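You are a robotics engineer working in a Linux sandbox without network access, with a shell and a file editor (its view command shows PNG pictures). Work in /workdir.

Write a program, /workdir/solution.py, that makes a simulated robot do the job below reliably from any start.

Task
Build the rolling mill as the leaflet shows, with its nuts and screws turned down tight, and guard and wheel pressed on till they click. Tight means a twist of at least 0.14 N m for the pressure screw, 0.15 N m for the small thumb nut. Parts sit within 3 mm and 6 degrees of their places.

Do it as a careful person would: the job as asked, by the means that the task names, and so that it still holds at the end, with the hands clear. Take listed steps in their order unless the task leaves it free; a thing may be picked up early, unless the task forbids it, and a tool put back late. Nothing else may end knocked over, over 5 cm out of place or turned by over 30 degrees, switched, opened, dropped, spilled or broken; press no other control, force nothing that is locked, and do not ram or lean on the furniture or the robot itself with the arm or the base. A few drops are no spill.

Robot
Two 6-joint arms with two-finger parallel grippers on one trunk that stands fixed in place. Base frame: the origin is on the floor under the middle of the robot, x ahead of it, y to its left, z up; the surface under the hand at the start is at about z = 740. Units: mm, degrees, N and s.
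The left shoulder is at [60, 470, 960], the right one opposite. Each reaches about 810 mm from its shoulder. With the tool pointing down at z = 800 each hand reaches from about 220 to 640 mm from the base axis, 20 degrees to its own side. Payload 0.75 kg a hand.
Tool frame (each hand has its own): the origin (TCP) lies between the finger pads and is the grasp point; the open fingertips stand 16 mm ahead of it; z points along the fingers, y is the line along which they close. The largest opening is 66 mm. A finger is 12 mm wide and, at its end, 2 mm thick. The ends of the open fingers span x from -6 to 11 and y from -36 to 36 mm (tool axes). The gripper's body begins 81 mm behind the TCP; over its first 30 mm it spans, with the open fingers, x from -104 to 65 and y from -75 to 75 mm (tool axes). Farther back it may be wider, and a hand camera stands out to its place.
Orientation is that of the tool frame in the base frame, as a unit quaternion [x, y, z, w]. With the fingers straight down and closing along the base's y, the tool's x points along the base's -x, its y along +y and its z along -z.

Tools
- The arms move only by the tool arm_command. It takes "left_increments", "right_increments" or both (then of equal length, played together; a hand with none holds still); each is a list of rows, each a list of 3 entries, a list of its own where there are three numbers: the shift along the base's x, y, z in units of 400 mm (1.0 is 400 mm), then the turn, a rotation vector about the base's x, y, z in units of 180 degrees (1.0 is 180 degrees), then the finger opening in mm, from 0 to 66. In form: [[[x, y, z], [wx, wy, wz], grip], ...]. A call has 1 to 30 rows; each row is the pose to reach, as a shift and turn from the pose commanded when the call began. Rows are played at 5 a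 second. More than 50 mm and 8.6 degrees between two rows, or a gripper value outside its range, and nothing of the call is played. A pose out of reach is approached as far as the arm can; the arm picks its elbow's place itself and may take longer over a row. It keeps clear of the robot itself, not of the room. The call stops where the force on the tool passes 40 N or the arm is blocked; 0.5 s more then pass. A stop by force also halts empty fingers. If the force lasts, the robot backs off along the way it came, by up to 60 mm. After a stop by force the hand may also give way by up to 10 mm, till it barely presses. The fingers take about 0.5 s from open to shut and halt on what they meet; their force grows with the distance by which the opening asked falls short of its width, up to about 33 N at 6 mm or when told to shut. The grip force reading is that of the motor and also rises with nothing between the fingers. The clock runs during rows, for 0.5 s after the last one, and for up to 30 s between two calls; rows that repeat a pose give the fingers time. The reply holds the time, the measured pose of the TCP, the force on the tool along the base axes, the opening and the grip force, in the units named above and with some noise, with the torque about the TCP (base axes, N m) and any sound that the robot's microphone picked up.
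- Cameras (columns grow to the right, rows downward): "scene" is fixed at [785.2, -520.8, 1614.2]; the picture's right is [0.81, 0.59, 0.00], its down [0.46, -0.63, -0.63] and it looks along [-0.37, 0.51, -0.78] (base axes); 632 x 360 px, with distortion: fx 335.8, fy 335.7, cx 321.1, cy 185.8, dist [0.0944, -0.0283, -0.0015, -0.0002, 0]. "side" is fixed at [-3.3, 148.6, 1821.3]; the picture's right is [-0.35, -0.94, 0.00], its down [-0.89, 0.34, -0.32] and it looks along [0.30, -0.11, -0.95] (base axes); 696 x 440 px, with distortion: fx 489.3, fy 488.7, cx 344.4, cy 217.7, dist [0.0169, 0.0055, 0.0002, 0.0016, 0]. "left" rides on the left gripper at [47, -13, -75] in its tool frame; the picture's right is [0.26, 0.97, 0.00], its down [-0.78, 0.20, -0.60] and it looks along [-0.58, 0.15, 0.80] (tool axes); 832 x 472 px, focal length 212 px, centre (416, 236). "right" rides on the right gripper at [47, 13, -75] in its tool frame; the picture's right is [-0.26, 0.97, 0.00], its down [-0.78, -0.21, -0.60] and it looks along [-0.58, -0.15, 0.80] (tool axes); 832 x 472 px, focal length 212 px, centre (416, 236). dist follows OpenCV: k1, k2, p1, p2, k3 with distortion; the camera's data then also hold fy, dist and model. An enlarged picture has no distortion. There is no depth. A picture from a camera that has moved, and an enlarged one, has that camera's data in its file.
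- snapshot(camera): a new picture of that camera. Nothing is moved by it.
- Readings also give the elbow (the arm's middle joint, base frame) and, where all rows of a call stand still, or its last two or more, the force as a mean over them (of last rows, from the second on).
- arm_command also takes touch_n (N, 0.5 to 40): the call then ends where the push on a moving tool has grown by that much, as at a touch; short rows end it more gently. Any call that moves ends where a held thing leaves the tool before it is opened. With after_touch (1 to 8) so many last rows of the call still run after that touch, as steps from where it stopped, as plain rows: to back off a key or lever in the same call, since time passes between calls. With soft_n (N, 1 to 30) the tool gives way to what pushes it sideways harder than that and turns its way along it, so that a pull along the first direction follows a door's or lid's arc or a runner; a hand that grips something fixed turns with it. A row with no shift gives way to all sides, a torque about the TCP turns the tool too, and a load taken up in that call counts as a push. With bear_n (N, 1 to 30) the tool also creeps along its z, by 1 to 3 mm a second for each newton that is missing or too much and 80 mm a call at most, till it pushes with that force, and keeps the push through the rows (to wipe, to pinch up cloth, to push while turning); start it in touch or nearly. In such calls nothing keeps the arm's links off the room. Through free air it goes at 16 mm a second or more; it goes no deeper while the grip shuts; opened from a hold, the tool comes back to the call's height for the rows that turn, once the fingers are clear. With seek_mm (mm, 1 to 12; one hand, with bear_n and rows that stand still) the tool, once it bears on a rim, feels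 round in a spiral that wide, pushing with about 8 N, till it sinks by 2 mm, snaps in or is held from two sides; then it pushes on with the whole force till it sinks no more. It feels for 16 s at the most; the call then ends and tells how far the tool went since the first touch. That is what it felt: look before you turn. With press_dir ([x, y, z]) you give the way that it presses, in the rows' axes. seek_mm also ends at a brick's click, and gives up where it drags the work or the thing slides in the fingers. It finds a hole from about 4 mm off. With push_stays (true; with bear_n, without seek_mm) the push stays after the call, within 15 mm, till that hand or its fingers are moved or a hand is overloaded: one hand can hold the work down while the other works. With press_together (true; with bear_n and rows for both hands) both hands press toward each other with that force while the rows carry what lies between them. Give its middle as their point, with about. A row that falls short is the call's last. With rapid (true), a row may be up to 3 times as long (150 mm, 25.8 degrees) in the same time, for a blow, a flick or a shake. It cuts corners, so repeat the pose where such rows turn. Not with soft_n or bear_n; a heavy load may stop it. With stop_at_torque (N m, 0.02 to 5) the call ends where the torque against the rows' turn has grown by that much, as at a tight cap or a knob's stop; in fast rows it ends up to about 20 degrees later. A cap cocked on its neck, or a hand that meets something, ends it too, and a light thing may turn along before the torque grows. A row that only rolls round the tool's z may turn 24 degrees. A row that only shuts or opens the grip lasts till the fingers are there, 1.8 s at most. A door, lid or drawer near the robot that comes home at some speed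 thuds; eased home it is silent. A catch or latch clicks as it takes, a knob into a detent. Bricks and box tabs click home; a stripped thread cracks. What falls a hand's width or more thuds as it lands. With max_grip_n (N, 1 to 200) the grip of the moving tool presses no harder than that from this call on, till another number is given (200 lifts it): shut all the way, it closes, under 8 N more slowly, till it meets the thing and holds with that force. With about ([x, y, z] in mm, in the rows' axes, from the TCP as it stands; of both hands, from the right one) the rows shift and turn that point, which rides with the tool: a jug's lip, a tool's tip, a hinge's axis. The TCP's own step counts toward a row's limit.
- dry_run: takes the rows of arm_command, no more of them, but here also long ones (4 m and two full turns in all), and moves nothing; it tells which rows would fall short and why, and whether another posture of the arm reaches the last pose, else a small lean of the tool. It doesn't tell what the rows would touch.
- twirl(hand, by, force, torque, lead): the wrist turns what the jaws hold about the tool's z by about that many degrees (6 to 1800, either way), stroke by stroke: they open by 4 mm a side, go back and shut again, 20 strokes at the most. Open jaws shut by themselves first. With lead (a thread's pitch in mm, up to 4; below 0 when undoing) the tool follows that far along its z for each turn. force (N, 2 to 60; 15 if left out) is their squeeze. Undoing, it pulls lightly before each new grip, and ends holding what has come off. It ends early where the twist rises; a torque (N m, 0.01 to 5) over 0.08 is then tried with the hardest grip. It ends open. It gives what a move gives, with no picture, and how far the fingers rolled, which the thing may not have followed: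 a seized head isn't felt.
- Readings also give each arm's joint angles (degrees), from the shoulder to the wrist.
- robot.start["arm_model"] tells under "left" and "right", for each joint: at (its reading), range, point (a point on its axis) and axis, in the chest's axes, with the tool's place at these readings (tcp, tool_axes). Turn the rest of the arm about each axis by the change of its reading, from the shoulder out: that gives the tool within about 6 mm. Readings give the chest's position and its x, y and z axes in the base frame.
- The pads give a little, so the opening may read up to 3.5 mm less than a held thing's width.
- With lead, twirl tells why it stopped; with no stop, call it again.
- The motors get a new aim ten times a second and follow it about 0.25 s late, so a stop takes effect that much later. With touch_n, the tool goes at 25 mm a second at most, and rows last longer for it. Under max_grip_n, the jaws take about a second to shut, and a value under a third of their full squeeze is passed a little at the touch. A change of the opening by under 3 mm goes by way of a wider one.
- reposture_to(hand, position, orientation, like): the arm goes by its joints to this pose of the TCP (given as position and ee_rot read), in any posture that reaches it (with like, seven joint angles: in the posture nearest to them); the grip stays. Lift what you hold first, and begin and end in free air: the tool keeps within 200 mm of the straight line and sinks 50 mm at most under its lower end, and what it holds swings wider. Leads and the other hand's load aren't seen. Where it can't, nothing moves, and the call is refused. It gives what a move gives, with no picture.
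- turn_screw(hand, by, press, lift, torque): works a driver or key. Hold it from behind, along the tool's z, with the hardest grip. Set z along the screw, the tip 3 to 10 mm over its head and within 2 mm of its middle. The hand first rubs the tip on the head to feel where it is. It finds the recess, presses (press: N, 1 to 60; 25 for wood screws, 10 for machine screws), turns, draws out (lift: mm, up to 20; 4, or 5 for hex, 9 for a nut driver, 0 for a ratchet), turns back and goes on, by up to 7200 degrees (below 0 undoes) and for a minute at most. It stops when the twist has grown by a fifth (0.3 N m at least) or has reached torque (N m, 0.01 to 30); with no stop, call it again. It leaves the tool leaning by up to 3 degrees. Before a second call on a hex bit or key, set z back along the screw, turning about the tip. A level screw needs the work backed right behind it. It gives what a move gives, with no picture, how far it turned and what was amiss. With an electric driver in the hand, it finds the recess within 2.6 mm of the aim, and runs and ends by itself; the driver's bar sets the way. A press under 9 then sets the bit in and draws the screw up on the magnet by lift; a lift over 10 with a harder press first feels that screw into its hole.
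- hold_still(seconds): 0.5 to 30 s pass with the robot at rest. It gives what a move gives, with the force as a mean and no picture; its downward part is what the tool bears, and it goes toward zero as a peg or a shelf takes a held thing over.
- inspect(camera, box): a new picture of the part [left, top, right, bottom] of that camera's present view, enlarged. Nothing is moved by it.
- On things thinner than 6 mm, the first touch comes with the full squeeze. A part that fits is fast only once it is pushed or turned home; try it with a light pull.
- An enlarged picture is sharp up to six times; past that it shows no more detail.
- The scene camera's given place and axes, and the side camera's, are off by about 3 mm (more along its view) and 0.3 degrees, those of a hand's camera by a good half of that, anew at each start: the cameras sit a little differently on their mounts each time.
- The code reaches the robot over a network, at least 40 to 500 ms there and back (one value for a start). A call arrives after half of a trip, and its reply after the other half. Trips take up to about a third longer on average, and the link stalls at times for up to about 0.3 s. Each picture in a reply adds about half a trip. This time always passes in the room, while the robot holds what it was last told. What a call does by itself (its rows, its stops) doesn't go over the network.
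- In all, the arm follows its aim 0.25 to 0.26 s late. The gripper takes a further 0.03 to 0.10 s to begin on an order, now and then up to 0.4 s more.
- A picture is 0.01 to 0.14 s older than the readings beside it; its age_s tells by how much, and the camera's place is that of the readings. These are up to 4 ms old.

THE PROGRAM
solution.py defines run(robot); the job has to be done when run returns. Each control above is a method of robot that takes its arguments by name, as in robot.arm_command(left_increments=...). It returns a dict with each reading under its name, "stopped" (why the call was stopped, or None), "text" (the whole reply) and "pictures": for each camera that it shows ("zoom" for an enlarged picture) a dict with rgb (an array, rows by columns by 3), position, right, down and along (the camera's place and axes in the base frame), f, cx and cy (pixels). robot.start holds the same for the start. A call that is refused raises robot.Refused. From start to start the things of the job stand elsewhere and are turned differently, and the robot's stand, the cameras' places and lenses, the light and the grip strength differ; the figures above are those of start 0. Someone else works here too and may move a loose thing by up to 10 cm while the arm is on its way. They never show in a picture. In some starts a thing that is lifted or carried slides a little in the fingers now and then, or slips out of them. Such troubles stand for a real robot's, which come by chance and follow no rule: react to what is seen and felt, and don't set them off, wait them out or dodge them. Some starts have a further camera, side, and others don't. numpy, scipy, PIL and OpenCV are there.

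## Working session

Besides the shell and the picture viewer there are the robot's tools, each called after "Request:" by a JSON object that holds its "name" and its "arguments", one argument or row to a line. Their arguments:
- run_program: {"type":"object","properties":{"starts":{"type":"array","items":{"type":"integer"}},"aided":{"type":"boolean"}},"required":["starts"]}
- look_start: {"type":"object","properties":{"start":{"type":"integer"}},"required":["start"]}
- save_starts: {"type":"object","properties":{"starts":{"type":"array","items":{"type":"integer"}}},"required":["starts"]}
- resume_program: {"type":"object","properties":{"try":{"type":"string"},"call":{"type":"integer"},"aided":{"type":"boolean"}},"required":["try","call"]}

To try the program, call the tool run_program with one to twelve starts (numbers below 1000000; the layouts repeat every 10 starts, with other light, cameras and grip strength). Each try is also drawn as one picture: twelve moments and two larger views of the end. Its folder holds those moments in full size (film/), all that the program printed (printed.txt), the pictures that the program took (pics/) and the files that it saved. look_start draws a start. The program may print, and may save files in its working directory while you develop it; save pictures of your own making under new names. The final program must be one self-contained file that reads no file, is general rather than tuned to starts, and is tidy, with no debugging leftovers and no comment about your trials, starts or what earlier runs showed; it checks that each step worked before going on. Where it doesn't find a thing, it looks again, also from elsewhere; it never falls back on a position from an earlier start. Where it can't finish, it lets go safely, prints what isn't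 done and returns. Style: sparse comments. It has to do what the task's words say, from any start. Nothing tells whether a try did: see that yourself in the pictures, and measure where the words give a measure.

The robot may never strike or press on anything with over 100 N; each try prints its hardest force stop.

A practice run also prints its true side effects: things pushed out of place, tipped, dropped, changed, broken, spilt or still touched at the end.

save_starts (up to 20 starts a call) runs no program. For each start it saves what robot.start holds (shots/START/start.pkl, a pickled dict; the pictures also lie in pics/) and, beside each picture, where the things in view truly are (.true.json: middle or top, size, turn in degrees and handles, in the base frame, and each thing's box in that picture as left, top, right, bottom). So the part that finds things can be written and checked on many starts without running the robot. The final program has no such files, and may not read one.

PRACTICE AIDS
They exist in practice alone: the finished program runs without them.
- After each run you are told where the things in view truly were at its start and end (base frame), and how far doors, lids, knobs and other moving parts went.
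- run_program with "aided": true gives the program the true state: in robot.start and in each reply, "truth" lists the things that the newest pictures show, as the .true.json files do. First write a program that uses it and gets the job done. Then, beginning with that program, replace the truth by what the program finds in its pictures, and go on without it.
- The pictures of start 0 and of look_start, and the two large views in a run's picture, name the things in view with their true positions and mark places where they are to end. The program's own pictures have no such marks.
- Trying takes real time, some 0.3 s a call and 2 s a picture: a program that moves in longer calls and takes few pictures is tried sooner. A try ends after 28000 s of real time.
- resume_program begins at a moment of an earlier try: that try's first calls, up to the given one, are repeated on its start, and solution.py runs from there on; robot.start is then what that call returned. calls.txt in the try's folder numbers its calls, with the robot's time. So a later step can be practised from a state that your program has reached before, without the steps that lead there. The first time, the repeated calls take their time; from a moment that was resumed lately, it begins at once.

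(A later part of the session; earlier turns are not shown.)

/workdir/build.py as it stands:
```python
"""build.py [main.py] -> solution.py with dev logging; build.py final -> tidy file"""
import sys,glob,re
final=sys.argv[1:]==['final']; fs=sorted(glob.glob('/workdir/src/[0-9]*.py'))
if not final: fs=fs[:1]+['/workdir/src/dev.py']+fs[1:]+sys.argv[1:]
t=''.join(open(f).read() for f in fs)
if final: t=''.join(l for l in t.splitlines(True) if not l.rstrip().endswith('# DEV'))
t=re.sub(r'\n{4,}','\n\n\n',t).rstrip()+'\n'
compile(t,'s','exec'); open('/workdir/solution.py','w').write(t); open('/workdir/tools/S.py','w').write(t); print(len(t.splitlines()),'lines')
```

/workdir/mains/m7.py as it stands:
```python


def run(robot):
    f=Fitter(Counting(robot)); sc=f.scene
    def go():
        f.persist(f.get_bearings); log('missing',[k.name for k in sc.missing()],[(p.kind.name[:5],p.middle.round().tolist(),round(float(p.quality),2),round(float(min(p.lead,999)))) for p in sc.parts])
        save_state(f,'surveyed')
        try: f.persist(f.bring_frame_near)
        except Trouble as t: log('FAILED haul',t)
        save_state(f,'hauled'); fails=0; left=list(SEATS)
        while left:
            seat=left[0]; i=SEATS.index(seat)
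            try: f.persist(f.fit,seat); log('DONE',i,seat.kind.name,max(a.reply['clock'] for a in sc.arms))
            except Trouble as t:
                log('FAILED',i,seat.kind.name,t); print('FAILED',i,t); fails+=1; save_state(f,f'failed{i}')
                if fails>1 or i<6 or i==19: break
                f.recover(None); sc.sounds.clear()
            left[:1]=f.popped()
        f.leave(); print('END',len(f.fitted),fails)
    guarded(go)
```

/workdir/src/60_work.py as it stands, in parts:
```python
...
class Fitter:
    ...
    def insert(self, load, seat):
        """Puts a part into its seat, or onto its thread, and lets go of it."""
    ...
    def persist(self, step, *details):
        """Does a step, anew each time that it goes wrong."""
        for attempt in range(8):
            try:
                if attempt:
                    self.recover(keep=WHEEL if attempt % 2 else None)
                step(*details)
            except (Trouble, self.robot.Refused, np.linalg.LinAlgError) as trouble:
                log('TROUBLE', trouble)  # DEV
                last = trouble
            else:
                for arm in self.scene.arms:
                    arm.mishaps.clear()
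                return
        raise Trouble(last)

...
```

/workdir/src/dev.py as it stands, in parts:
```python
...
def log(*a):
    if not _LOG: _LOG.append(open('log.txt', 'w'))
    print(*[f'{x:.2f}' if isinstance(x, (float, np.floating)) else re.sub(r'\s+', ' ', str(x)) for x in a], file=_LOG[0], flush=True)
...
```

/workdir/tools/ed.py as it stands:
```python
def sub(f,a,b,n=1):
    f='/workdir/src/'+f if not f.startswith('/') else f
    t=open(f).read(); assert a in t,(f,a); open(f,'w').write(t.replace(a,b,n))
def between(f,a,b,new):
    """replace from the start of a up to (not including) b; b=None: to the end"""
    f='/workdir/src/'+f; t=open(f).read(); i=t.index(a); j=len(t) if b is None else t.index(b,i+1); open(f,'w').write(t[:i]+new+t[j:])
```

```bash
cd /workdir; grep -v "# DEV" src/35_terrain.py src/40_scene.py src/42_survey.py -h
```

```text
# ---------------------------------------------------------------- room to move

CORNER, EXTENT = np.array([100, -800]), np.array([852, 1600])
CELL = 4
CELLS = np.dstack(np.mgrid[:EXTENT[0]:CELL, :EXTENT[1]:CELL]) + CORNER + CELL / 2


def footprint(canvas, points, value, cell=1):
    cells = np.round(((points[:, :2] - CORNER) / cell)[:, ::-1] * 8).astype('i4')
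    cv2.fillConvexPoly(canvas, cv2.convexHull(cells), float(value), shift=3)


def sample(chart, points):
    """What a chart of the table, of any fineness, holds under the points."""
    cells = (points[..., :2] - CORNER + 0.5) * (len(chart) / EXTENT[0])
    cells = np.clip(cells, 0, np.array(chart.shape) - 1).astype('i4')
    return chart[cells[..., 0], cells[..., 1]]


class Terrain:
    """The height of whatever stands on the table, a cell to the mm."""

    def __init__(self, backdrop, things):
        heights = np.full(EXTENT, TABLE, 'f4')
        heights[:PLATFORM[0] - CORNER[0] - 12] = PLATFORM[1] - 12
        for shape, T in things:
            for solid, faces in zip(shape.solids, np.split(shape.faces @ inv(T), shape.starts[1:])):
                solid, roof = apply(T, solid), faces[faces[:, 2] > 0.05]
                low = np.clip(solid[:, :2].min(0) - CORNER, 0, EXTENT - 1).astype(int)
                high = np.clip(solid[:, :2].max(0) - CORNER + 2, 1, EXTENT).astype(int)
                patch, covered = heights[low[0]:high[0], low[1]:high[1]], np.zeros(high - low, 'u1')
                footprint(covered, solid[:, :2] - low, 1)
                cells = np.nonzero(covered)
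                tops = -((np.transpose(cells) + low + CORNER) @ roof[:, :2].T + roof[:, 3]) / roof[:, 2]
                patch[cells] = np.maximum(patch[cells], np.clip(tops.min(1), solid[:, 2].mean(), solid[:, 2].max()))
        self.maps = {0: np.maximum(heights, backdrop.repeat(CELL, 0).repeat(CELL, 1))}

    def height(self, points, margin):
        if margin not in self.maps:
            disc = cv2.getStructuringElement(cv2.MORPH_ELLIPSE if margin < 8 else cv2.MORPH_RECT,
                                             (2 * margin + 1,) * 2)
            self.maps[margin] = cv2.dilate(self.maps[0], disc)
        return sample(self.maps[margin], points)

    def room(self, poses, points, margin):
        """How far the points, carried by each pose, stay above all that is within margin of them."""
        points = apply(poses.astype('f4'), points.astype('f4'))
        return (points[..., 2] - self.height(points, margin)).min(-1)


def charted(views, masks, z):
    """For each cell of the table, the share of the views of it in which it lies in the mask."""
    points = np.dstack([CELLS, np.full(CELLS.shape[:2], z)])
    votes, weights = np.zeros((2, *CELLS.shape[:2]))
    for view, mask in zip(views, masks):
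        pixels = view.project(points).astype('f4')
        mask, seen = (cv2.remap(m.astype('u1'), pixels, None, cv2.INTER_NEAREST)
                      for m in (mask, view.uncovered(margin=4)))
        weight = seen * (300 / norm(points - view.pose[:3, 3], axis=2)) ** 4
        votes, weights = votes + weight * mask, weights + weight
    return votes / (weights + 0.01)

# ---------------------------------------------------------------- the scene

FRAME_SPOTS = (480, 30), (400, 30), (580, 30), (480, 180), (480, -120)


class Scene:
    """Where things are, and how the arms truly stand."""

    def __init__(self, robot):
        self.robot, self.sounds = robot, []
        self.arms = [Arm(robot, name, self.sounds) for name in ('left', 'right')]
        self.frames, self.sightings = [], []
        self.parts, self.boards, self.overviews = [], [], []
        self.traces, self.decoys = [], []
        far = (CELLS[..., 0] > 660) & (abs(CELLS[..., 1] - 75) < 325)
        self.backdrop = (TABLE + np.where(far, 260, 145 * (CELLS[..., 0] > 200))).astype('f4')
        self.inland, self.busy, self.load, self.unsure = None, None, None, False

    @property
    def frame(self):
        return self.frames[-1]

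    def things(self, but=(), boards=True):
        """The shapes and poses of all that is known, but for what is in a hand."""
        but = [*but, self.load and self.load.part]
        things = [(FRAME, self.frame)] if self.frames and FRAME not in but else []
        return things + self.boards * boards + [
            (part.kind.shape, part.pose if part.seat is None else self.frame @ part.seat)
            for part in self.parts if part not in but]

    def mounted(self, frame, but=None):
        """The shapes and poses of the fitted parts, were the frame to stand so."""
        return [(part.kind.shape, frame @ part.seat) for part in self.parts if part.seat is not None and part is not but]

    def terrain(self, but=()):
        """The fitted guard gets a wider berth: a brush undoes its catch."""
        berth = [(GUARD.shape, self.frame @ shift(1.5, 0, 4) @ part.seat) for part in self.parts
                 if part.kind is GUARD and part.seat is not None and part not in but]
        return Terrain(self.backdrop, self.things(but) + berth)

    def travel(self, arm, T, terrain=None, opening=None, rest=1):
        """Rises, crosses at the lowest height that is clear, and comes down to T."""
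        terrain, load = terrain or self.terrain(), self.load
        if self.busy is not arm:
            self.park(self.busy)
            self.busy = arm
        points, clearance = hand_points(max(arm.gap, opening or 0)), 16
        if load and load.arm is arm:
            points, clearance = np.r_[points, apply(load.hold, load.shape.corners)], 20 + 14 * load.kind.heavy
        arm.bound_for, end = T, arm.joints(T)
        least = TABLE + (75 + 20 * len(arm.mishaps)) * (norm(T[:2, 3] - arm.goal[:2, 3]) > 120)
        for z in np.arange(min(arm.goal[2, 3], T[2, 3]), TABLE + 360, 12):
            up, down = (arm.straight(q, arm.raised(pose, z), 25 if norm(arm.wrist(pose)) < 540 else 12)
                        for q, pose in ((arm.want, arm.goal), (end, T)))
            across = arm.fk(np.linspace(up[-1], down[-1], 30) + arm.errors[:6])
            if terrain.room(across, points, 14).min() > clearance and apply(across, points)[..., 2].min() > least:
                break
        path = [up, arm.sweep(up[-1], down[-1]), down[-2::-1], [end]]
        arm.grip, arm.trim = arm.grip if opening is None else opening, np.zeros(6)
        if not arm.play(np.concatenate(path), rest):
            raise Trouble(f'the {arm.name} arm met something on its way')
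        if rest > 2:
            arm.settle()

    def park(self, arm):
        if arm:
            self.busy = arm
            self.travel(arm, shift(250, -500 * arm.sign, TABLE + 250) @ DOWN, rest=0)
            self.busy = None

    def look(self, arm, point, distance, wrist=None, unlike=()):
        """Brings the point into view: with the least motion, the wrist as given, or unlike some earlier rays."""
        terrain, poses = self.terrain(), arm.viewpoints(point, distance)
        joints = arm.joints(poses)
        cost = arm.strain(poses) + norm(joints - arm.want, axis=1) / 30
        if wrist is not None:
            cost += norm(joints[:, (3, 5)] - wrist, axis=1) / 8
        for ray in unlike:
            cost += np.maximum(35 - angle(point - apply(poses, arm.given_mount[:3, 3]), ray), 0) / 3
        for k in np.argsort(cost)[:300]:
            if cost[k] < np.inf and terrain.room(poses[k], hand_points(OPEN), 14) > 20:
                self.travel(arm, poses[k], terrain, OPEN, rest=3)
                return True
        return False

    def note(self, view, fit):
        """Adds a sighting of the frame and fits the arms' errors and the frame's place to all."""
        to_camera = np.kron(np.eye(2), view.pose[:3, :3].T)
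        spread = np.linalg.inv(to_camera @ fit.weight @ to_camera.T + 1e-4 * np.eye(6))
        weight = np.linalg.cholesky(np.linalg.inv(spread + np.diag([0.05] * 3 + [0.2] * 3) ** 2)).T
        self.sightings.append((self.arms.index(view.arm), len(self.frames) - 1, view.joints,
                               inv(view.pose) @ fit.pose, weight))
        self.adjust()

    def adjust(self):
        which, stand, joints, seen, weights = map(np.array, zip(*self.sightings))
        likely = np.tile([1.5, 0.4, 0.6, 3, 1.5, 2.5] + [0.2] * 3 + [1.5] * 3, 2)

        def frames(x):
            return shift(np.c_[x[24::3], x[25::3], np.full(len(self.frames), TABLE)]) @ turn(Z, x[26::3])

        def misses(x):
            cameras = np.zeros((len(which), 4, 4))
            for k, arm in enumerate(self.arms):
                cameras[which == k] = arm.true_poses(joints[which == k], x[12 * k:12 * k + 12])[1]
            steps = step_between(inv(cameras) @ frames(x)[stand], seen, FRAME.centre)
            weighed = (weights @ steps[..., None])[..., 0]
            weighed /= np.sqrt(1 + (weighed ** 2).mean(1, keepdims=True) / 4) ** 0.75
            return np.r_[weighed.ravel(), x[:24] / likely, (x - start)[24:] / 1000]

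        start = np.concatenate([arm.errors for arm in self.arms]
                               + [(T[0, 3], T[1, 3], heading(T)) for T in self.frames])
        x = least_squares(misses, start, max_nfev=12).x
        self.arms[0].errors, self.arms[1].errors, self.frames = x[:12], x[12:24], list(frames(x))

    def find_frame(self, arm, spots, moved=True):
        """Looks for the frame round each spot in turn, knowing nothing of how it stands."""
        for spot in spots:
            if not self.look(arm, np.r_[spot, TABLE + 50], 380):
                continue
            view = arm.snapshot()
            for blob in blobs(blue(view), 900)[:2]:
                middle = view.ground(np.argwhere(blob).mean(0)[::-1], TABLE + 35)
                if not 250 < middle[0] < 750 or abs(middle[1]) > 350 or not self.look(arm, middle, 370):
                    continue
                view = arm.zoom(arm.pixels(middle + grid(100, 100, (-35, 100), 300)))
                mask = blue(view)
                starts = [fit.pose @ half for blob in blobs(mask, 3000)[:1] for fit in
                          search(FRAME, view, mask, blob, turn(Z, np.arange(0, 360, 5))) for half in HALF_TURNS]
                fits = [Fit(FRAME, T, [view], 8, self.mounted(T)) for T in starts + self.frames[-1:]]
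                best = max(fits, key=lambda fit: fit.score, default=None)
                if best and best.score > 0.4:
                    if moved:
                        self.frames.append(best.pose)
                    self.note(view, best)
                    self.unsure = False
                    return
                break
        raise Trouble('the frame was not found')

    def refind_frame(self, arm):
        """Measures the frame after it has been moved, from where the hand is if it can."""
        view = arm.snapshot()
        fit = Fit(FRAME, self.frame, [view], 10, self.things(but=[FRAME], boards=False), ON_TABLE)
        if fit.score < 0.6:
            return self.find_frame(arm, [self.frame[:2, 3], *FRAME_SPOTS])
        self.note(view, fit)
        self.unsure = False

    def calibrate(self, arm):
        for distance, wrist in ((300, (-40, 80)), (220, (35, 130)), (280, (40, -20)),
                                (200, (-30, -90)), (330, (0, -130))):
            if self.look(arm, apply(self.frame, (0, 0, 55)), distance, wrist):
                view = arm.close_up(FRAME, self.frame, 10)
                fit = Fit(FRAME, self.frame, [view], 8)
                if fit.score > 0.35:
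                    self.note(view, fit)

    def spot(self, view, within=520):
        """Identifies whatever has a part's colour in a whole view and is not yet accounted for."""
        ground = view.ground(np.dstack(np.mgrid[:472, :832][::-1]), TABLE + 10)
        near = (ground[..., 0] > 200) & (norm(ground - view.pose[:3, 3], axis=2) < within)
        if self.inland is not None:
            near &= sample(self.inland, ground) > 0
        masks = colours(view)
        for colour in ('red', 'grey', 'dark', 'brass', 'copper'):
            kinds = [SCREW, YOKE] if colour == 'dark' else [k for k in KINDS if k.colour == colour]
            tried = np.zeros(near.shape, bool)
            for _ in range(12):
                open_to = near & ~tried & view.uncovered(self.sure_things(), 3)
                blob = next((b for b in blobs(masks[colour] & open_to, 12) if part_sized(view, b, masks)), None)
                if blob is None:
                    break
                pixels, place = np.argwhere(blob)[:, ::-1], ground[blob].mean(0)
                tried |= blob
                if not self.missing() and any(norm(place - at) < 25 for shade, at in self.decoys if shade == colour):
                    continue
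                slack = 14 * view.scale(place)
                zoom = view.arm.zoom(np.r_[pixels - slack, pixels + slack])
                part = self.identify(zoom, colour, carried_over(grown(blob, 1), view, zoom), kinds)
                if part:
                    tried = tried & ~blob | (view.silhouette(part.thing) > 0)
                    self.enter(part)
                else:
                    self.decoys.append((colour, place))

    def sure_things(self):
        return self.things(but=[part for part in self.parts if part.quality < 0.58], boards=False)

    def identify(self, view, colour, region, kinds):
        others, mask = self.sure_things(), colours(view)[colour]
        blob = (mask > 0) & region & view.uncovered(others)
        found = recognise(view, mask, blob, kinds, others) if blob.sum() > 50 else None
        if found is None:
            return None
        kind, fit, quality = found
        if view.silhouette((kind.shape, fit.pose))[blob].mean() < 0.1:
            return None
        if kind in (LONG, SHORT):
            kind = roller_kind(view.arm.close_up(LONG.shape, fit.pose), fit.pose)
        if kind is None or quality < 0.5 and kind not in self.missing():
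            return None
        fit, lead = righted(kind, fit, view, others)
        return Part(kind, fit.pose, quality, view, lead)

    def enter(self, part):
        """Adds a sighting to the parts, as a new one or as a second view of a known one."""
        rivals = [other for other in self.parts if other.seat is None and other.same_as(part)]
        if not rivals:
            part.ground()
        best = max(rivals + [part], key=lambda p: p.quality + p.examined)
        for other in rivals + [part]:
            if other is not best and other.kind is best.kind and not best.examined:
                best.correct(other.middle - best.middle, other.spread)
                best.lead += other.belief(best.pose)
        if best.lead < 0:
            best.pose, best.lead = best.pose @ LOOKALIKES[best.kind][0], -best.lead
        self.parts = [other for other in self.parts if other not in rivals] + [best]

    def missing(self, least=0.47):
        """The kinds of which some parts are not found."""
        return [kind for kind in KINDS if sum(p.kind is kind and p.quality > least for p in self.parts) < kind.count]

    def weed(self):
        """Keeps the likeliest parts of each kind."""
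        self.parts = [part for kind in KINDS for part in
                      sorted((p for p in self.parts if p.kind is kind), key=lambda p: -p.quality)[:kind.count]]

    def lose(self, part):
        self.parts.remove(part)
        self.traces.append((part.kind, part.middle))

    def overview(self, arm, x, y, pitch, yaw=0):
        T = shift(x, -y * arm.sign, TABLE + 255) @ turn(Z, yaw * arm.sign) @ turn(Y, -pitch) @ DOWN
        if arm.strain(T) == np.inf:
            return
        self.travel(arm, T, opening=OPEN, rest=2)
        view = arm.snapshot()
        if arm.table_hue is None:
            arm.table_hue = table_hue(view)
        self.overviews.append(view)
        self.spot(view)

    def survey(self):
        for arm in self.arms[::-1]:
            for x, pitch in ((400, 0), (255, 0), (490, 14), (500, 32)):
                self.overview(arm, x, 270, pitch)
        self.chart()
        self.seek()
        self.chart()

    def seek(self, kinds=KINDS):
        """Looks from more and more places until the parts of those kinds are accounted for."""
        places = [(400, 270, 0), (255, 270, 0), (470, 270, 14), (480, 270, 32), (330, 90, 5, 40),
                  (440, 110, 25, 40), (270, 470, 0), (440, 470, 8), (540, 450, 25), (250, 90, 0, 40),
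                  (380, 300, 10, 60), (380, 300, 10, -60)]
        for place, arm in itertools.product(places[4:] + places[:4], self.arms):
            if not set(kinds) & set(self.missing()):
                return
            self.overview(arm, *place)

    def track(self):
        """Looks round the places where parts have gone astray."""
        while self.traces:
            self.rummage(*self.traces.pop())

    def rummage(self, kind, place):
        """Looks at a place from several sides; a part that no one view shows is sought in all of them together."""
        point, views = np.r_[place[:2], TABLE + 15], []
        arms = sorted(self.arms, key=lambda arm: norm(point - arm.shoulder) - 150 * (arm is self.busy))
        for arm, distance in zip(np.repeat(arms, (3, 2)), (260, 230, 300, 260, 230)):
            if kind not in self.missing(0.57):
                return
            if self.look(arm, point, distance, unlike=[point - view.pose[:3, 3] for view in views]):
                views.append(arm.snapshot())
                self.update(views[-1], 480)
        if kind not in self.missing(0.57) or len(views) < 2:
            return
        others = self.sure_things()
        for view in views:
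            fit = Fit(FRAME, self.frame, [view], 6, others[1:], ON_TABLE)
            if fit.score > 0.5:
                view.pose, view.tool = self.frame @ inv(fit.pose) @ np.array([view.pose, view.tool])
        quality, fit = hunt(kind, views, others, np.r_[place[:2], TABLE])
        if quality > 0.5:
            part = Part(kind, fit.pose, max(quality, 0.6), views[0])
            self.parts = [p for p in self.parts if p.quality > 0.57 or not p.same_as(part)] + [part]

    def chart(self):
        """Works out the boards' places, the table's extent, and what else stands on it."""
        self.weed()
        masks = [colours(view) for view in self.overviews]
        wood = charted(self.overviews, [m['wood'] for m in masks], TABLE + 8) > 0.3
        outlines = [cv2.minAreaRect(CELLS[blob].astype('f4')) for blob in blobs(grown(grown(wood, -2), 2), 1200)[:3]]
        poses = [shift(*centre, TABLE) @ turn(Z, slant + k * 90) for centre, _, slant in outlines for k in range(4)]
        self.boards = []
        for shape, kind, holder in zip(BOARDS, (LONG, WHEEL), ((35, 5, 33), (90, -92, 56))):
            for part in [part for part in self.parts if part.kind is kind][:bool(poses)]:
                T = min(poses, key=lambda T: norm(apply(T, holder) - part.middle))
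                views = sorted(self.overviews, key=lambda v: -v.edges(shape, T)[3] * v.scale(T[:3, 3]))
                fit = Fit(shape, T, views[:1], 14, self.things(boards=False), prior=ON_TABLE)
                self.boards.append((shape, levelled(fit.pose)))
        bare = [grown(grown(m['table'], -1), 1) | ~view.uncovered(self.things(), 3)
                for view, m in zip(self.overviews, masks)]
        clear = blobs(grown(grown(charted(self.overviews, bare, TABLE) > 0.45, -2), 2), 1)[0]
        top = np.zeros(clear.shape, 'u1')
        footprint(top, CELLS[clear], 1, CELL)
        self.inland = CELL * cv2.distanceTransform(grown(top, 1), cv2.DIST_L2, 5)
        for arm in self.arms:
            arm.sideways = np.clip((-arm.sign * CELLS[top > 0, 1]).max() - 10, 600, 720)
        unknown = grown(grown((top.cumsum(0) > 3) & ~clear, -7), 7)
        rise = np.zeros(unknown.shape, 'f4')
        for k in range(1, len(rise)):
            rise[k] = unknown[k] * np.clip(rise[k - 1] + 1.8 * CELL, 15, 260)
        self.backdrop = TABLE + rise

    def floor(self, points):
        """The height of the table, or of a board, under each point."""
        heights = np.full(points.shape[:-1], TABLE)
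        for shape, T in self.boards:
            heights[(abs((points[..., :2] - T[:2, 3]) @ T[:2, :2]) < shape.solids[0].max(0)[:2]).all(-1)] += 8.6
        return heights

    def bedded(self, part):
        """A part's pose without the few mm by which it seems to float or to sink into its floor."""
        corners = apply(part.pose, part.kind.shape.corners)
        gap = (corners[:, 2] - self.floor(corners)).min()
        return shift(0, 0, -gap if abs(gap) < 6 else 0) @ part.pose

    def examine(self, arm, part, reach=12, least=0.33):
        """Measures a loose part anew from where the hand is; False if it is not there."""
        kind, others = part.kind, self.things(but=[part], boards=False)
        view = arm.close_up(kind.shape, part.pose, reach)
        fit = Fit(kind.shape, part.pose, [view], reach / 2, others)
        mask, outline = colours(view)[kind.colour], view.silhouette(part.thing)
        amid = part.middle[2] > TABLE + 55 or (outline & view.silhouette(others[0])).sum() > 0.6 * outline.sum()
        if amid and FRAME.distance(apply(inv(self.frame), part.middle)) < 30:
            quality = presence(kind, fit, [view], others)
        else:
            blob = (grown(outline, reach * view.scale(part.middle) / 3) & mask & view.uncovered(others)) > 0
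            if blob.sum() < 50:
                return False
            lowest = apply(part.pose, kind.shape.corners)[:, 2].min()
            fits = search(kind.shape, view, mask, blob, [placed(part.pose, 0)], others, 1, lowest) + [fit]
            quality, fit = max(((likeness(kind, fit, view, mask, others), fit) for fit in fits), key=first)
            again = recognise(view, mask, blob, [kind], others) if quality < 0.58 else None
            if again and again[2] > 1.1 * quality:
                _, fit, quality = again
        if quality < least:
            return False
        fit, part.lead = righted(kind, fit, view, others, part.belief(fit.pose))
        part.pose, part.spread = fit.pose, Part(kind, fit.pose, quality, view).spread
        part.quality, part.examined = max(quality, 0.6), True
        return True

    def make_sure(self, arm, part):
        """Looks at a part from other sides while it is in doubt which way round it lies."""
        unlike = [part.middle - arm.camera[:3, 3]]
        while part.kind in LOOKALIKES and part.lead < 10 + part.kind.shape.radius / 3 and len(unlike) < 3:
            if not self.look(arm, part.middle, 130 + part.kind.shape.radius, unlike=unlike):
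                break
            unlike.append(part.middle - arm.camera[:3, 3])
            self.examine(arm, part, least=0.45)
        return len(unlike) == 1

    def update(self, view, within, target=None):
        """Takes in what has gone from the nearer part of a whole view, and what has come into it."""
        for part in [p for p in self.parts if p.seat is None and norm(p.middle - view.pose[:3, 3]) < within]:
            corners = apply(part.pose, part.kind.shape.corners)
            if part is not target and view.sees(corners, self.things(but=[part], boards=False)).mean() > 0.9:
                body = view.silhouette(part.thing)
                if view.shade(part.kind.colour)[grown(body, 7 * view.scale(part.middle)) > 0].sum() < 0.12 * body.sum():
                    self.lose(part)
        self.spot(view, within)

    def review(self, arm, target):
        """Measures anew what stands close to a part that is about to be grasped."""
        for part in [p for p in self.parts if p is not target and p.seat is None]:
            corners = apply(part.pose, part.kind.shape.corners)
            close = target.kind.shape.distance(apply(inv(target.pose), corners)).min() < 30
            if close and arm.sees(corners).mean() > 0.7:
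                self.examine(arm, part, least=0.5)
        self.update(arm.snapshot(), 260, target)

    def sight_frame(self, arm, focus, reach=6):
        """The frame's pose as this hand's camera has it, with most weight on the given points of it."""
        others = self.things(but=[FRAME], boards=False)
        if self.load:
            others.append((self.load.shape, self.load.pose))
        views = [arm.snapshot(), arm.zoom(arm.pixels(apply(self.frame, focus)))]
        fit = Fit(FRAME, self.frame, views[:1], reach, others, ON_TABLE)
        fit = Fit(FRAME, fit.pose, views, 1.5, others, ON_TABLE)
        self.unsure = fit.score < 0.55
        if fit.score < 0.35:
            raise Trouble('the frame is not where it was')
        if fit.score > 0.65 and norm(step_between(self.frame, fit.pose)[2:5]) > 4:
            self.frames.append(levelled(fit.pose))
        return fit.pose


def levelled(T):
    return shift(*T[:2, 3], TABLE) @ turn(Z, heading(T))


def table_hue(view):
    ground = view.ground(np.dstack(np.mgrid[:472, :832][::-1]), TABLE)
    shades = hues(view, 1)[view.uncovered(margin=4) & (abs(ground[..., :2] - (480, 0)) < (140, 560)).all(2)]
    return np.median(shades[(shades[:, 0] < 0.03) & (shades[:, 1] > -0.12)], 0)


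def blue(view):
    red, green, blue = np.moveaxis(np.log(cv2.GaussianBlur(view.rgb, (0, 0), 1.0) + 6.0), -1, 0)
    return ((blue - red > 0.3) & (blue - green > 0.12)).astype('f4')
```

```bash
cd /workdir; cat > /tmp/e.py <<'E'
import sys; sys.path.insert(0,'/workdir/tools')
from ed import *
sub('60_work.py','''        """Does a step, anew each time that it goes wrong."""''','''        """Does a step, anew each time that it goes wrong or a picture yields no usable geometry."""''')
sub('60_work.py',"except (Trouble, self.robot.Refused, np.linalg.LinAlgError) as trouble:\n                log('TROUBLE', trouble)  # DEV","except (Trouble, self.robot.Refused, ValueError, IndexError, cv2.error) as trouble:\n                log('TROUBLE', trouble, '' if isinstance(trouble, Trouble) else 'EXC ' + ' | '.join(__import__('traceback').format_exc().splitlines()[-7:]))  # DEV")
E
python3 /tmp/e.py; python3 build.py mains/m7.py; python3 tools/lint.py; cp -r src old/src_047; df -h /workdir | tail -1; du -sh runs
```

```text
2746 lines
attribute? holds items 2691
/dev/vda        252G   12G   70G  15% /
9.9G	runs
```

Request:
{"name": "run_program", "arguments": {
  "starts": [71,73,74,75,77,78,79,80]
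}}

```text
start 71: the program ran to its end; ended at 2498 s after 1539 calls; force stops 8, the hardest at 40 N; side effects: none; picture: runs/047_start71/film.png
truly, at the start (base frame, mm): mill frame middle [490.0, 60.0, 810.0], turned -90.0 degrees; long roller middle [516.0, 329.0, 773.0], turned -3.0 degrees; short roller middle [580.0, 339.0, 773.0], turned -3.0 degrees; half bearing middle [436.0, 303.0, 757.0], turned 79.0 degrees; double bearing middle [371.0, 219.0, 762.0], turned 151.0 degrees; half bearing middle [454.0, 403.0, 757.0], turned -93.0 degrees; feed table middle [354.0, -11.0, 773.0], turned 26.0 degrees; cheek yoke middle [424.0, -146.0, 758.0], turned -120.0 degrees; half bearing middle [546.0, 177.0, 748.0], turned 7.0 degrees; double bearing middle [470.0, 480.0, 752.0], turned -93.0 degrees; half bearing middle [382.0, 407.0, 757.0], turned -93.0 degrees; feed table middle [316.0, -389.0, 773.0], turned -164.0 degrees; cheek yoke middle [604.0, -397.0, 749.0], turned 75.0 degrees; pressure screw middle [598.0, -2.0, 770.0], turned -94.0 degrees; small thumb nut middle [454.0, -417.0, 747.0], turned -103.0 degrees; small thumb nut middle [629.0, -220.0, 751.0], turned -79.0 degrees
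truly, at the end (base frame, mm): mill frame middle [361.0, 16.0, 810.0], turned -108.0 degrees; long roller middle [356.0, -1.0, 799.0], turned -18.0 degrees; short roller middle [359.0, 10.0, 832.0], turned -18.0 degrees; half bearing middle [372.0, 48.0, 792.0], turned 72.0 degrees; double bearing middle [344.0, -39.0, 816.0], turned -108.0 degrees; half bearing middle [371.0, 48.0, 841.0], turned 72.0 degrees; feed table middle [302.0, 22.0, 789.0], turned -108.0 degrees; cheek yoke middle [343.0, -39.0, 863.0], turned -109.0 degrees; half bearing middle [344.0, -39.0, 792.0], turned 72.0 degrees; double bearing middle [372.0, 48.0, 816.0], turned 72.0 degrees; half bearing middle [343.0, -39.0, 841.0], turned 72.0 degrees; feed table middle [412.0, -14.0, 789.0], turned 72.0 degrees; cheek yoke middle [370.0, 47.0, 863.0], turned -108.0 degrees; pressure screw middle [370.0, 47.0, 880.0], turned -97.0 degrees; small thumb nut middle [311.0, -28.0, 875.0], turned -36.0 degrees; small thumb nut middle [404.0, 37.0, 875.0], turned -125.0 degrees
END 20 0

start 73: the program ran to its end; ended at 2100 s after 1431 calls; force stops 7, the hardest at 40 N; side effects: none; picture: runs/047_start73/film.png
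truly, at the start (base frame, mm): mill frame middle [592.0, -21.0, 810.0], turned 90.0 degrees; long roller middle [559.0, 260.0, 773.0], turned 0.0 degrees; short roller middle [622.0, 274.0, 773.0], turned 0.0 degrees; half bearing middle [445.0, 124.0, 748.0], turned -179.0 degrees; double bearing middle [651.0, 162.0, 765.0], turned -168.0 degrees; half bearing middle [493.0, 330.0, 757.0], turned -90.0 degrees; feed table middle [412.0, -12.0, 773.0], turned 62.0 degrees; cheek yoke middle [632.0, -444.0, 749.0], turned 70.0 degrees; half bearing middle [396.0, 246.0, 757.0], turned 87.0 degrees; double bearing middle [348.0, 138.0, 756.0], turned 22.0 degrees; half bearing middle [421.0, 330.0, 757.0], turned -90.0 degrees; feed table middle [547.0, -246.0, 782.0], turned -21.0 degrees; cheek yoke middle [458.0, -383.0, 762.0], turned -24.0 degrees; pressure screw middle [397.0, 75.0, 770.0], turned 87.0 degrees; small thumb nut middle [389.0, -83.0, 747.0], turned -175.0 degrees; small thumb nut middle [465.0, -130.0, 749.0], turned -153.0 degrees
truly, at the end (base frame, mm): mill frame middle [392.0, -22.0, 810.0], turned 99.0 degrees; long roller middle [389.0, -4.0, 799.0], turned 9.0 degrees; short roller middle [391.0, -18.0, 832.0], turned 9.0 degrees; half bearing middle [397.0, -56.0, 792.0], turned -81.0 degrees; double bearing middle [397.0, -56.0, 816.0], turned -81.0 degrees; half bearing middle [382.0, 35.0, 841.0], turned 99.0 degrees; feed table middle [332.0, -19.0, 789.0], turned 100.0 degrees; cheek yoke middle [398.0, -56.0, 863.0], turned -81.0 degrees; half bearing middle [383.0, 34.0, 792.0], turned 99.0 degrees; double bearing middle [383.0, 34.0, 816.0], turned 99.0 degrees; half bearing middle [397.0, -55.0, 841.0], turned -81.0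 degrees; feed table middle [447.0, -1.0, 789.0], turned -80.0 degrees; cheek yoke middle [382.0, 34.0, 863.0], turned 99.0 degrees; pressure screw middle [382.0, 34.0, 880.0], turned 99.0 degrees; small thumb nut middle [363.0, -61.0, 875.0], turned 163.0 degrees; small thumb nut middle [430.0, -50.0, 875.0], turned 128.0 degrees
FAILED 18 there is no way to bring a pressure screw to its place
FAILED 19 there is no way to bring a wheel to its place
END 18 2

start 74: the program ran to its end; ended at 5480 s after 3583 calls; force stops 1, the hardest at 40 N; side effects: pressure screw is still touched; picture: runs/047_start74/film.png
truly, at the start (base frame, mm): mill frame middle [535.0, -43.0, 810.0], turned -88.0 degrees; long roller middle [527.0, 214.0, 773.0], turned -3.0 degrees; short roller middle [591.0, 225.0, 773.0], turned -3.0 degrees; half bearing middle [530.0, 67.0, 748.0], turned -102.0 degrees; double bearing middle [415.0, 80.0, 756.0], turned 129.0 degrees; half bearing middle [465.0, 288.0, 757.0], turned -93.0 degrees; feed table middle [385.0, -288.0, 782.0], turned -52.0 degrees; cheek yoke middle [440.0, -367.0, 766.0], turned -90.0 degrees; half bearing middle [587.0, 120.0, 757.0], turned -70.0 degrees; double bearing middle [310.0, 25.0, 756.0], turned -98.0 degrees; half bearing middle [393.0, 291.0, 757.0], turned -93.0 degrees; feed table middle [506.0, -537.0, 773.0], turned -16.0 degrees; cheek yoke middle [341.0, -435.0, 758.0], turned -44.0 degrees; pressure screw middle [422.0, -207.0, 779.0], turned -157.0 degrees; small thumb nut middle [347.0, -77.0, 747.0], turned -6.0 degrees; small thumb nut middle [613.0, -356.0, 756.0], turned 73.0 degrees
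truly, at the end (base frame, mm): mill frame middle [378.0, -70.0, 810.0], turned -124.0 degrees; long roller middle [368.0, -84.0, 799.0], turned 146.0 degrees; short roller middle [375.0, -75.0, 832.0], turned -34.0 degrees; half bearing middle [346.0, -117.0, 792.0], turned -124.0 degrees; double bearing middle [347.0, -118.0, 816.0], turned -124.0 degrees; half bearing middle [346.0, -117.0, 841.0], turned 56.0 degrees; feed table middle [323.0, -48.0, 789.0], turned -124.0 degrees; cheek yoke middle [347.0, -117.0, 863.0], turned -123.0 degrees; half bearing middle [397.0, -41.0, 792.0], turned -124.0 degrees; double bearing middle [397.0, -42.0, 816.0], turned -124.0 degrees; half bearing middle [397.0, -42.0, 841.0], turned 56.0 degrees; feed table middle [419.0, -112.0, 789.0], turned -124.0 degrees; cheek yoke middle [396.0, -42.0, 863.0], turned 56.0 degrees; pressure screw middle [347.0, -117.0, 880.0], turned -99.0 degrees; small thumb nut middle [425.0, -61.0, 875.0], turned -4.0 degrees; small thumb nut middle [374.0, -136.0, 875.0], turned -9.0 degrees
FAILED 18 the pressure screw is not where it was
END 19 1

start 75: the program ran to its end; ended at 2112 s after 1371 calls; force stops 3, the hardest at 40 N; side effects: none; picture: runs/047_start75/film.png
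truly, at the start (base frame, mm): mill frame middle [427.0, 41.0, 810.0], turned 98.0 degrees; long roller middle [459.0, 260.0, 773.0], turned 0.0 degrees; short roller middle [522.0, 274.0, 773.0], turned 0.0 degrees; half bearing middle [277.0, -69.0, 748.0], turned -101.0 degrees; double bearing middle [475.0, 407.0, 752.0], turned 64.0 degrees; half bearing middle [393.0, 330.0, 757.0], turned -90.0 degrees; feed table middle [634.0, -247.0, 773.0], turned 8.0 degrees; cheek yoke middle [310.0, -437.0, 749.0], turned -64.0 degrees; half bearing middle [406.0, 422.0, 748.0], turned -173.0 degrees; double bearing middle [562.0, 79.0, 756.0], turned -101.0 degrees; half bearing middle [321.0, 330.0, 757.0], turned -90.0 degrees; feed table middle [423.0, -287.0, 782.0], turned 162.0 degrees; cheek yoke middle [400.0, -113.0, 749.0], turned -84.0 degrees; pressure screw middle [551.0, -98.0, 770.0], turned 50.0 degrees; small thumb nut middle [685.0, -350.0, 747.0], turned 14.0 degrees; small thumb nut middle [272.0, -119.0, 747.0], turned 1.0 degrees
truly, at the end (base frame, mm): mill frame middle [354.0, 1.0, 810.0], turned 98.0 degrees; long roller middle [352.0, 18.0, 799.0], turned 8.0 degrees; short roller middle [353.0, 5.0, 832.0], turned 8.0 degrees; half bearing middle [359.0, -33.0, 792.0], turned -82.0 degrees; double bearing middle [359.0, -33.0, 816.0], turned 98.0 degrees; half bearing middle [345.0, 57.0, 841.0], turned -82.0 degrees; feed table middle [410.0, 20.0, 789.0], turned 98.0 degrees; cheek yoke middle [358.0, -33.0, 863.0], turned -82.0 degrees; half bearing middle [346.0, 58.0, 792.0], turned -82.0 degrees; double bearing middle [346.0, 57.0, 816.0], turned -82.0 degrees; half bearing middle [358.0, -32.0, 841.0], turned 98.0 degrees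; feed table middle [295.0, 5.0, 789.0], turned 98.0 degrees; cheek yoke middle [346.0, 58.0, 863.0], turned 98.0 degrees; pressure screw middle [346.0, 58.0, 880.0], turned 86.0 degrees; small thumb nut middle [380.0, 62.0, 875.0], turned 4.0 degrees; small thumb nut middle [392.0, -28.0, 875.0], turned 17.0 degrees
END 20 0

start 77: the program ran to its end; ended at 2668 s after 1424 calls; force stops 0; side effects: none; picture: runs/047_start77/film.png
truly, at the start (base frame, mm): mill frame middle [444.0, 111.0, 810.0], turned -93.0 degrees; long roller middle [459.0, 360.0, 773.0], turned 0.0 degrees; short roller middle [522.0, 374.0, 773.0], turned 0.0 degrees; half bearing middle [617.0, 447.0, 748.0], turned -79.0 degrees; double bearing middle [569.0, 240.0, 762.0], turned 22.0 degrees; half bearing middle [393.0, 430.0, 757.0], turned -90.0 degrees; feed table middle [323.0, -141.0, 782.0], turned -133.0 degrees; cheek yoke middle [442.0, -367.0, 749.0], turned -147.0 degrees; half bearing middle [314.0, 382.0, 757.0], turned 128.0 degrees; double bearing middle [395.0, 229.0, 761.0], turned -158.0 degrees; half bearing middle [321.0, 430.0, 757.0], turned -90.0 degrees; feed table middle [281.0, 72.0, 773.0], turned -161.0 degrees; cheek yoke middle [433.0, -135.0, 758.0], turned -160.0 degrees; pressure screw middle [456.0, -52.0, 779.0], turned 55.0 degrees; small thumb nut middle [298.0, -320.0, 747.0], turned 90.0 degrees; small thumb nut middle [487.0, -170.0, 756.0], turned -82.0 degrees
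truly, at the end (base frame, mm): mill frame middle [402.0, 131.0, 810.0], turned -84.0 degrees; long roller middle [403.0, 113.0, 799.0], turned 6.0 degrees; short roller middle [402.0, 125.0, 832.0], turned 5.0 degrees; half bearing middle [407.0, 73.0, 792.0], turned -84.0 degrees; double bearing middle [407.0, 73.0, 816.0], turned 95.0 degrees; half bearing middle [398.0, 164.0, 841.0], turned -85.0 degrees; feed table middle [345.0, 113.0, 789.0], turned -84.0 degrees; cheek yoke middle [408.0, 74.0, 863.0], turned 96.0 degrees; half bearing middle [398.0, 164.0, 792.0], turned 96.0 degrees; double bearing middle [399.0, 164.0, 816.0], turned 95.0 degrees; half bearing middle [407.0, 74.0, 841.0], turned 95.0 degrees; feed table middle [460.0, 124.0, 789.0], turned 96.0 degrees; cheek yoke middle [399.0, 164.0, 863.0], turned 96.0 degrees; pressure screw middle [399.0, 164.0, 880.0], turned 45.0 degrees; small thumb nut middle [373.0, 70.0, 875.0], turned -113.0 degrees; small thumb nut middle [365.0, 161.0, 875.0], turned -59.0 degrees
END 20 0

start 78: the program ran to its end; ended at 1836 s after 1110 calls; force stops 6, the hardest at 40 N; side effects: none; picture: runs/047_start78/film.png
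truly, at the start (base frame, mm): mill frame middle [500.0, 56.0, 810.0], turned -118.0 degrees; long roller middle [522.0, 288.0, 773.0], turned 0.0 degrees; short roller middle [585.0, 302.0, 773.0], turned 0.0 degrees; half bearing middle [345.0, 30.0, 748.0], turned -144.0 degrees; double bearing middle [534.0, 444.0, 756.0], turned -77.0 degrees; half bearing middle [456.0, 359.0, 757.0], turned -90.0 degrees; feed table middle [524.0, -113.0, 782.0], turned 109.0 degrees; cheek yoke middle [451.0, -250.0, 765.0], turned -69.0 degrees; half bearing middle [318.0, 147.0, 748.0], turned -12.0 degrees; double bearing middle [315.0, -43.0, 756.0], turned -59.0 degrees; half bearing middle [384.0, 359.0, 757.0], turned -90.0 degrees; feed table middle [571.0, -405.0, 773.0], turned -67.0 degrees; cheek yoke middle [386.0, -408.0, 749.0], turned -124.0 degrees; pressure screw middle [301.0, -235.0, 770.0], turned -166.0 degrees; small thumb nut middle [399.0, -129.0, 756.0], turned 73.0 degrees; small thumb nut middle [326.0, 86.0, 747.0], turned -149.0 degrees
truly, at the end (base frame, mm): mill frame middle [368.0, 42.0, 810.0], turned -63.0 degrees; long roller middle [377.0, 25.0, 799.0], turned 27.0 degrees; short roller middle [371.0, 36.0, 832.0], turned 27.0 degrees; half bearing middle [353.0, 72.0, 792.0], turned -63.0 degrees; double bearing middle [394.0, -10.0, 816.0], turned -63.0 degrees; half bearing middle [353.0, 71.0, 841.0], turned -63.0 degrees; feed table middle [425.0, 58.0, 789.0], turned -63.0 degrees; cheek yoke middle [352.0, 71.0, 863.0], turned -63.0 degrees; half bearing middle [394.0, -10.0, 792.0], turned -63.0 degrees; double bearing middle [353.0, 71.0, 816.0], turned 117.0 degrees; half bearing middle [394.0, -10.0, 841.0], turned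 117.0 degrees; feed table middle [322.0, 5.0, 789.0], turned -63.0 degrees; cheek yoke middle [394.0, -8.0, 863.0], turned 117.0 degrees; pressure screw middle [301.0, -235.0, 770.0], turned -166.0 degrees; small thumb nut middle [399.0, -129.0, 756.0], turned 73.0 degrees; small thumb nut middle [424.0, 6.0, 875.0], turned -158.0 degrees
FAILED 13 the frame is not where it was
^^^^^^^^^^^^^^^^^^^^^^^^^^^^^^^^^^^^^^^^^^^^^^^^^^^^^^^^^^^^^^^
  File "solution.py", line 1528, in find_frame
    raise Trouble('the frame was not found')
<run_path>.Trouble: the frame was not found

start 79: the program ran to its end; ended at 2552 s after 1565 calls; force stops 0; side effects: none; picture: runs/047_start79/film.png
truly, at the start (base frame, mm): mill frame middle [554.0, 105.0, 810.0], turned 138.0 degrees; long roller middle [559.0, 360.0, 773.0], turned 0.0 degrees; short roller middle [622.0, 374.0, 773.0], turned 0.0 degrees; half bearing middle [388.0, 155.0, 748.0], turned -132.0 degrees; double bearing middle [395.0, 484.0, 762.0], turned 179.0 degrees; half bearing middle [493.0, 430.0, 757.0], turned -90.0 degrees; feed table middle [369.0, -84.0, 773.0], turned -178.0 degrees; cheek yoke middle [675.0, -327.0, 749.0], turned -74.0 degrees; half bearing middle [366.0, 278.0, 748.0], turned 146.0 degrees; double bearing middle [634.0, 506.0, 752.0], turned -91.0 degrees; half bearing middle [421.0, 430.0, 757.0], turned -90.0 degrees; feed table middle [738.0, -174.0, 773.0], turned 139.0 degrees; cheek yoke middle [480.0, -316.0, 755.0], turned 167.0 degrees; pressure screw middle [591.0, -61.0, 779.0], turned 165.0 degrees; small thumb nut middle [401.0, -355.0, 747.0], turned 176.0 degrees; small thumb nut middle [528.0, -371.0, 747.0], turned -25.0 degrees
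truly, at the end (base frame, mm): mill frame middle [436.0, 123.0, 810.0], turned 130.0 degrees; long roller middle [424.0, 137.0, 799.0], turned -140.0 degrees; short roller middle [433.0, 127.0, 832.0], turned 40.0 degrees; half bearing middle [399.0, 168.0, 792.0], turned -50.0 degrees; double bearing middle [399.0, 168.0, 816.0], turned -50.0 degrees; half bearing middle [458.0, 98.0, 792.0], turned -50.0 degrees; feed table middle [384.0, 96.0, 789.0], turned -50.0 degrees; cheek yoke middle [457.0, 97.0, 863.0], turned -50.0 degrees; half bearing middle [457.0, 98.0, 841.0], turned 130.0 degrees; double bearing middle [458.0, 97.0, 816.0], turned 130.0 degrees; half bearing middle [399.0, 167.0, 841.0], turned -50.0 degrees; feed table middle [473.0, 170.0, 789.0], turned -50.0 degrees; cheek yoke middle [400.0, 168.0, 863.0], turned 130.0 degrees; pressure screw middle [400.0, 168.0, 880.0], turned -154.0 degrees; small thumb nut middle [425.0, 189.0, 875.0], turned -172.0 degrees; small thumb nut middle [373.0, 146.0, 875.0], turned -65.0 degrees
END 20 0

start 80: the program ran to its end; ended at 1995 s after 1257 calls; force stops 0; side effects: none; picture: runs/047_start80/film.png
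truly, at the start (base frame, mm): mill frame middle [461.0, 80.0, 810.0], turned 145.0 degrees; long roller middle [509.0, 310.0, 773.0], turned 0.0 degrees; short roller middle [572.0, 324.0, 773.0], turned 0.0 degrees; half bearing middle [308.0, 93.0, 748.0], turned 89.0 degrees; double bearing middle [305.0, 309.0, 756.0], turned 80.0 degrees; half bearing middle [443.0, 380.0, 757.0], turned -90.0 degrees; feed table middle [491.0, -158.0, 782.0], turned -84.0 degrees; cheek yoke middle [440.0, -267.0, 766.0], turned -90.0 degrees; half bearing middle [329.0, 247.0, 753.0], turned -180.0 degrees; double bearing middle [334.0, 489.0, 756.0], turned -56.0 degrees; half bearing middle [371.0, 380.0, 757.0], turned -90.0 degrees; feed table middle [438.0, -407.0, 773.0], turned 33.0 degrees; cheek yoke middle [440.0, -319.0, 766.0], turned -90.0 degrees; pressure screw middle [313.0, -259.0, 770.0], turned 175.0 degrees; small thumb nut middle [382.0, -188.0, 756.0], turned 75.0 degrees; small thumb nut middle [364.0, -448.0, 747.0], turned 85.0 degrees
truly, at the end (base frame, mm): mill frame middle [373.0, 86.0, 810.0], turned 118.0 degrees; long roller middle [364.0, 102.0, 799.0], turned 28.0 degrees; short roller middle [370.0, 90.0, 832.0], turned 28.0 degrees; half bearing middle [346.0, 137.0, 792.0], turned 118.0 degrees; double bearing middle [346.0, 137.0, 816.0], turned 118.0 degrees; half bearing middle [346.0, 137.0, 841.0], turned -62.0 degrees; feed table middle [315.0, 70.0, 789.0], turned -62.0 degrees; cheek yoke middle [346.0, 138.0, 863.0], turned -62.0 degrees; half bearing middle [388.0, 56.0, 792.0], turned -62.0 degrees; double bearing middle [388.0, 56.0, 816.0], turned -62.0 degrees; half bearing middle [388.0, 56.0, 841.0], turned 118.0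 degrees; feed table middle [419.0, 124.0, 789.0], turned 118.0 degrees; cheek yoke middle [388.0, 57.0, 863.0], turned -62.0 degrees; pressure screw middle [388.0, 57.0, 880.0], turned -97.0 degrees; small thumb nut middle [358.0, 41.0, 875.0], turned 27.0 degrees; small thumb nut middle [418.0, 72.0, 875.0], turned -157.0 degrees
END 20 0
```

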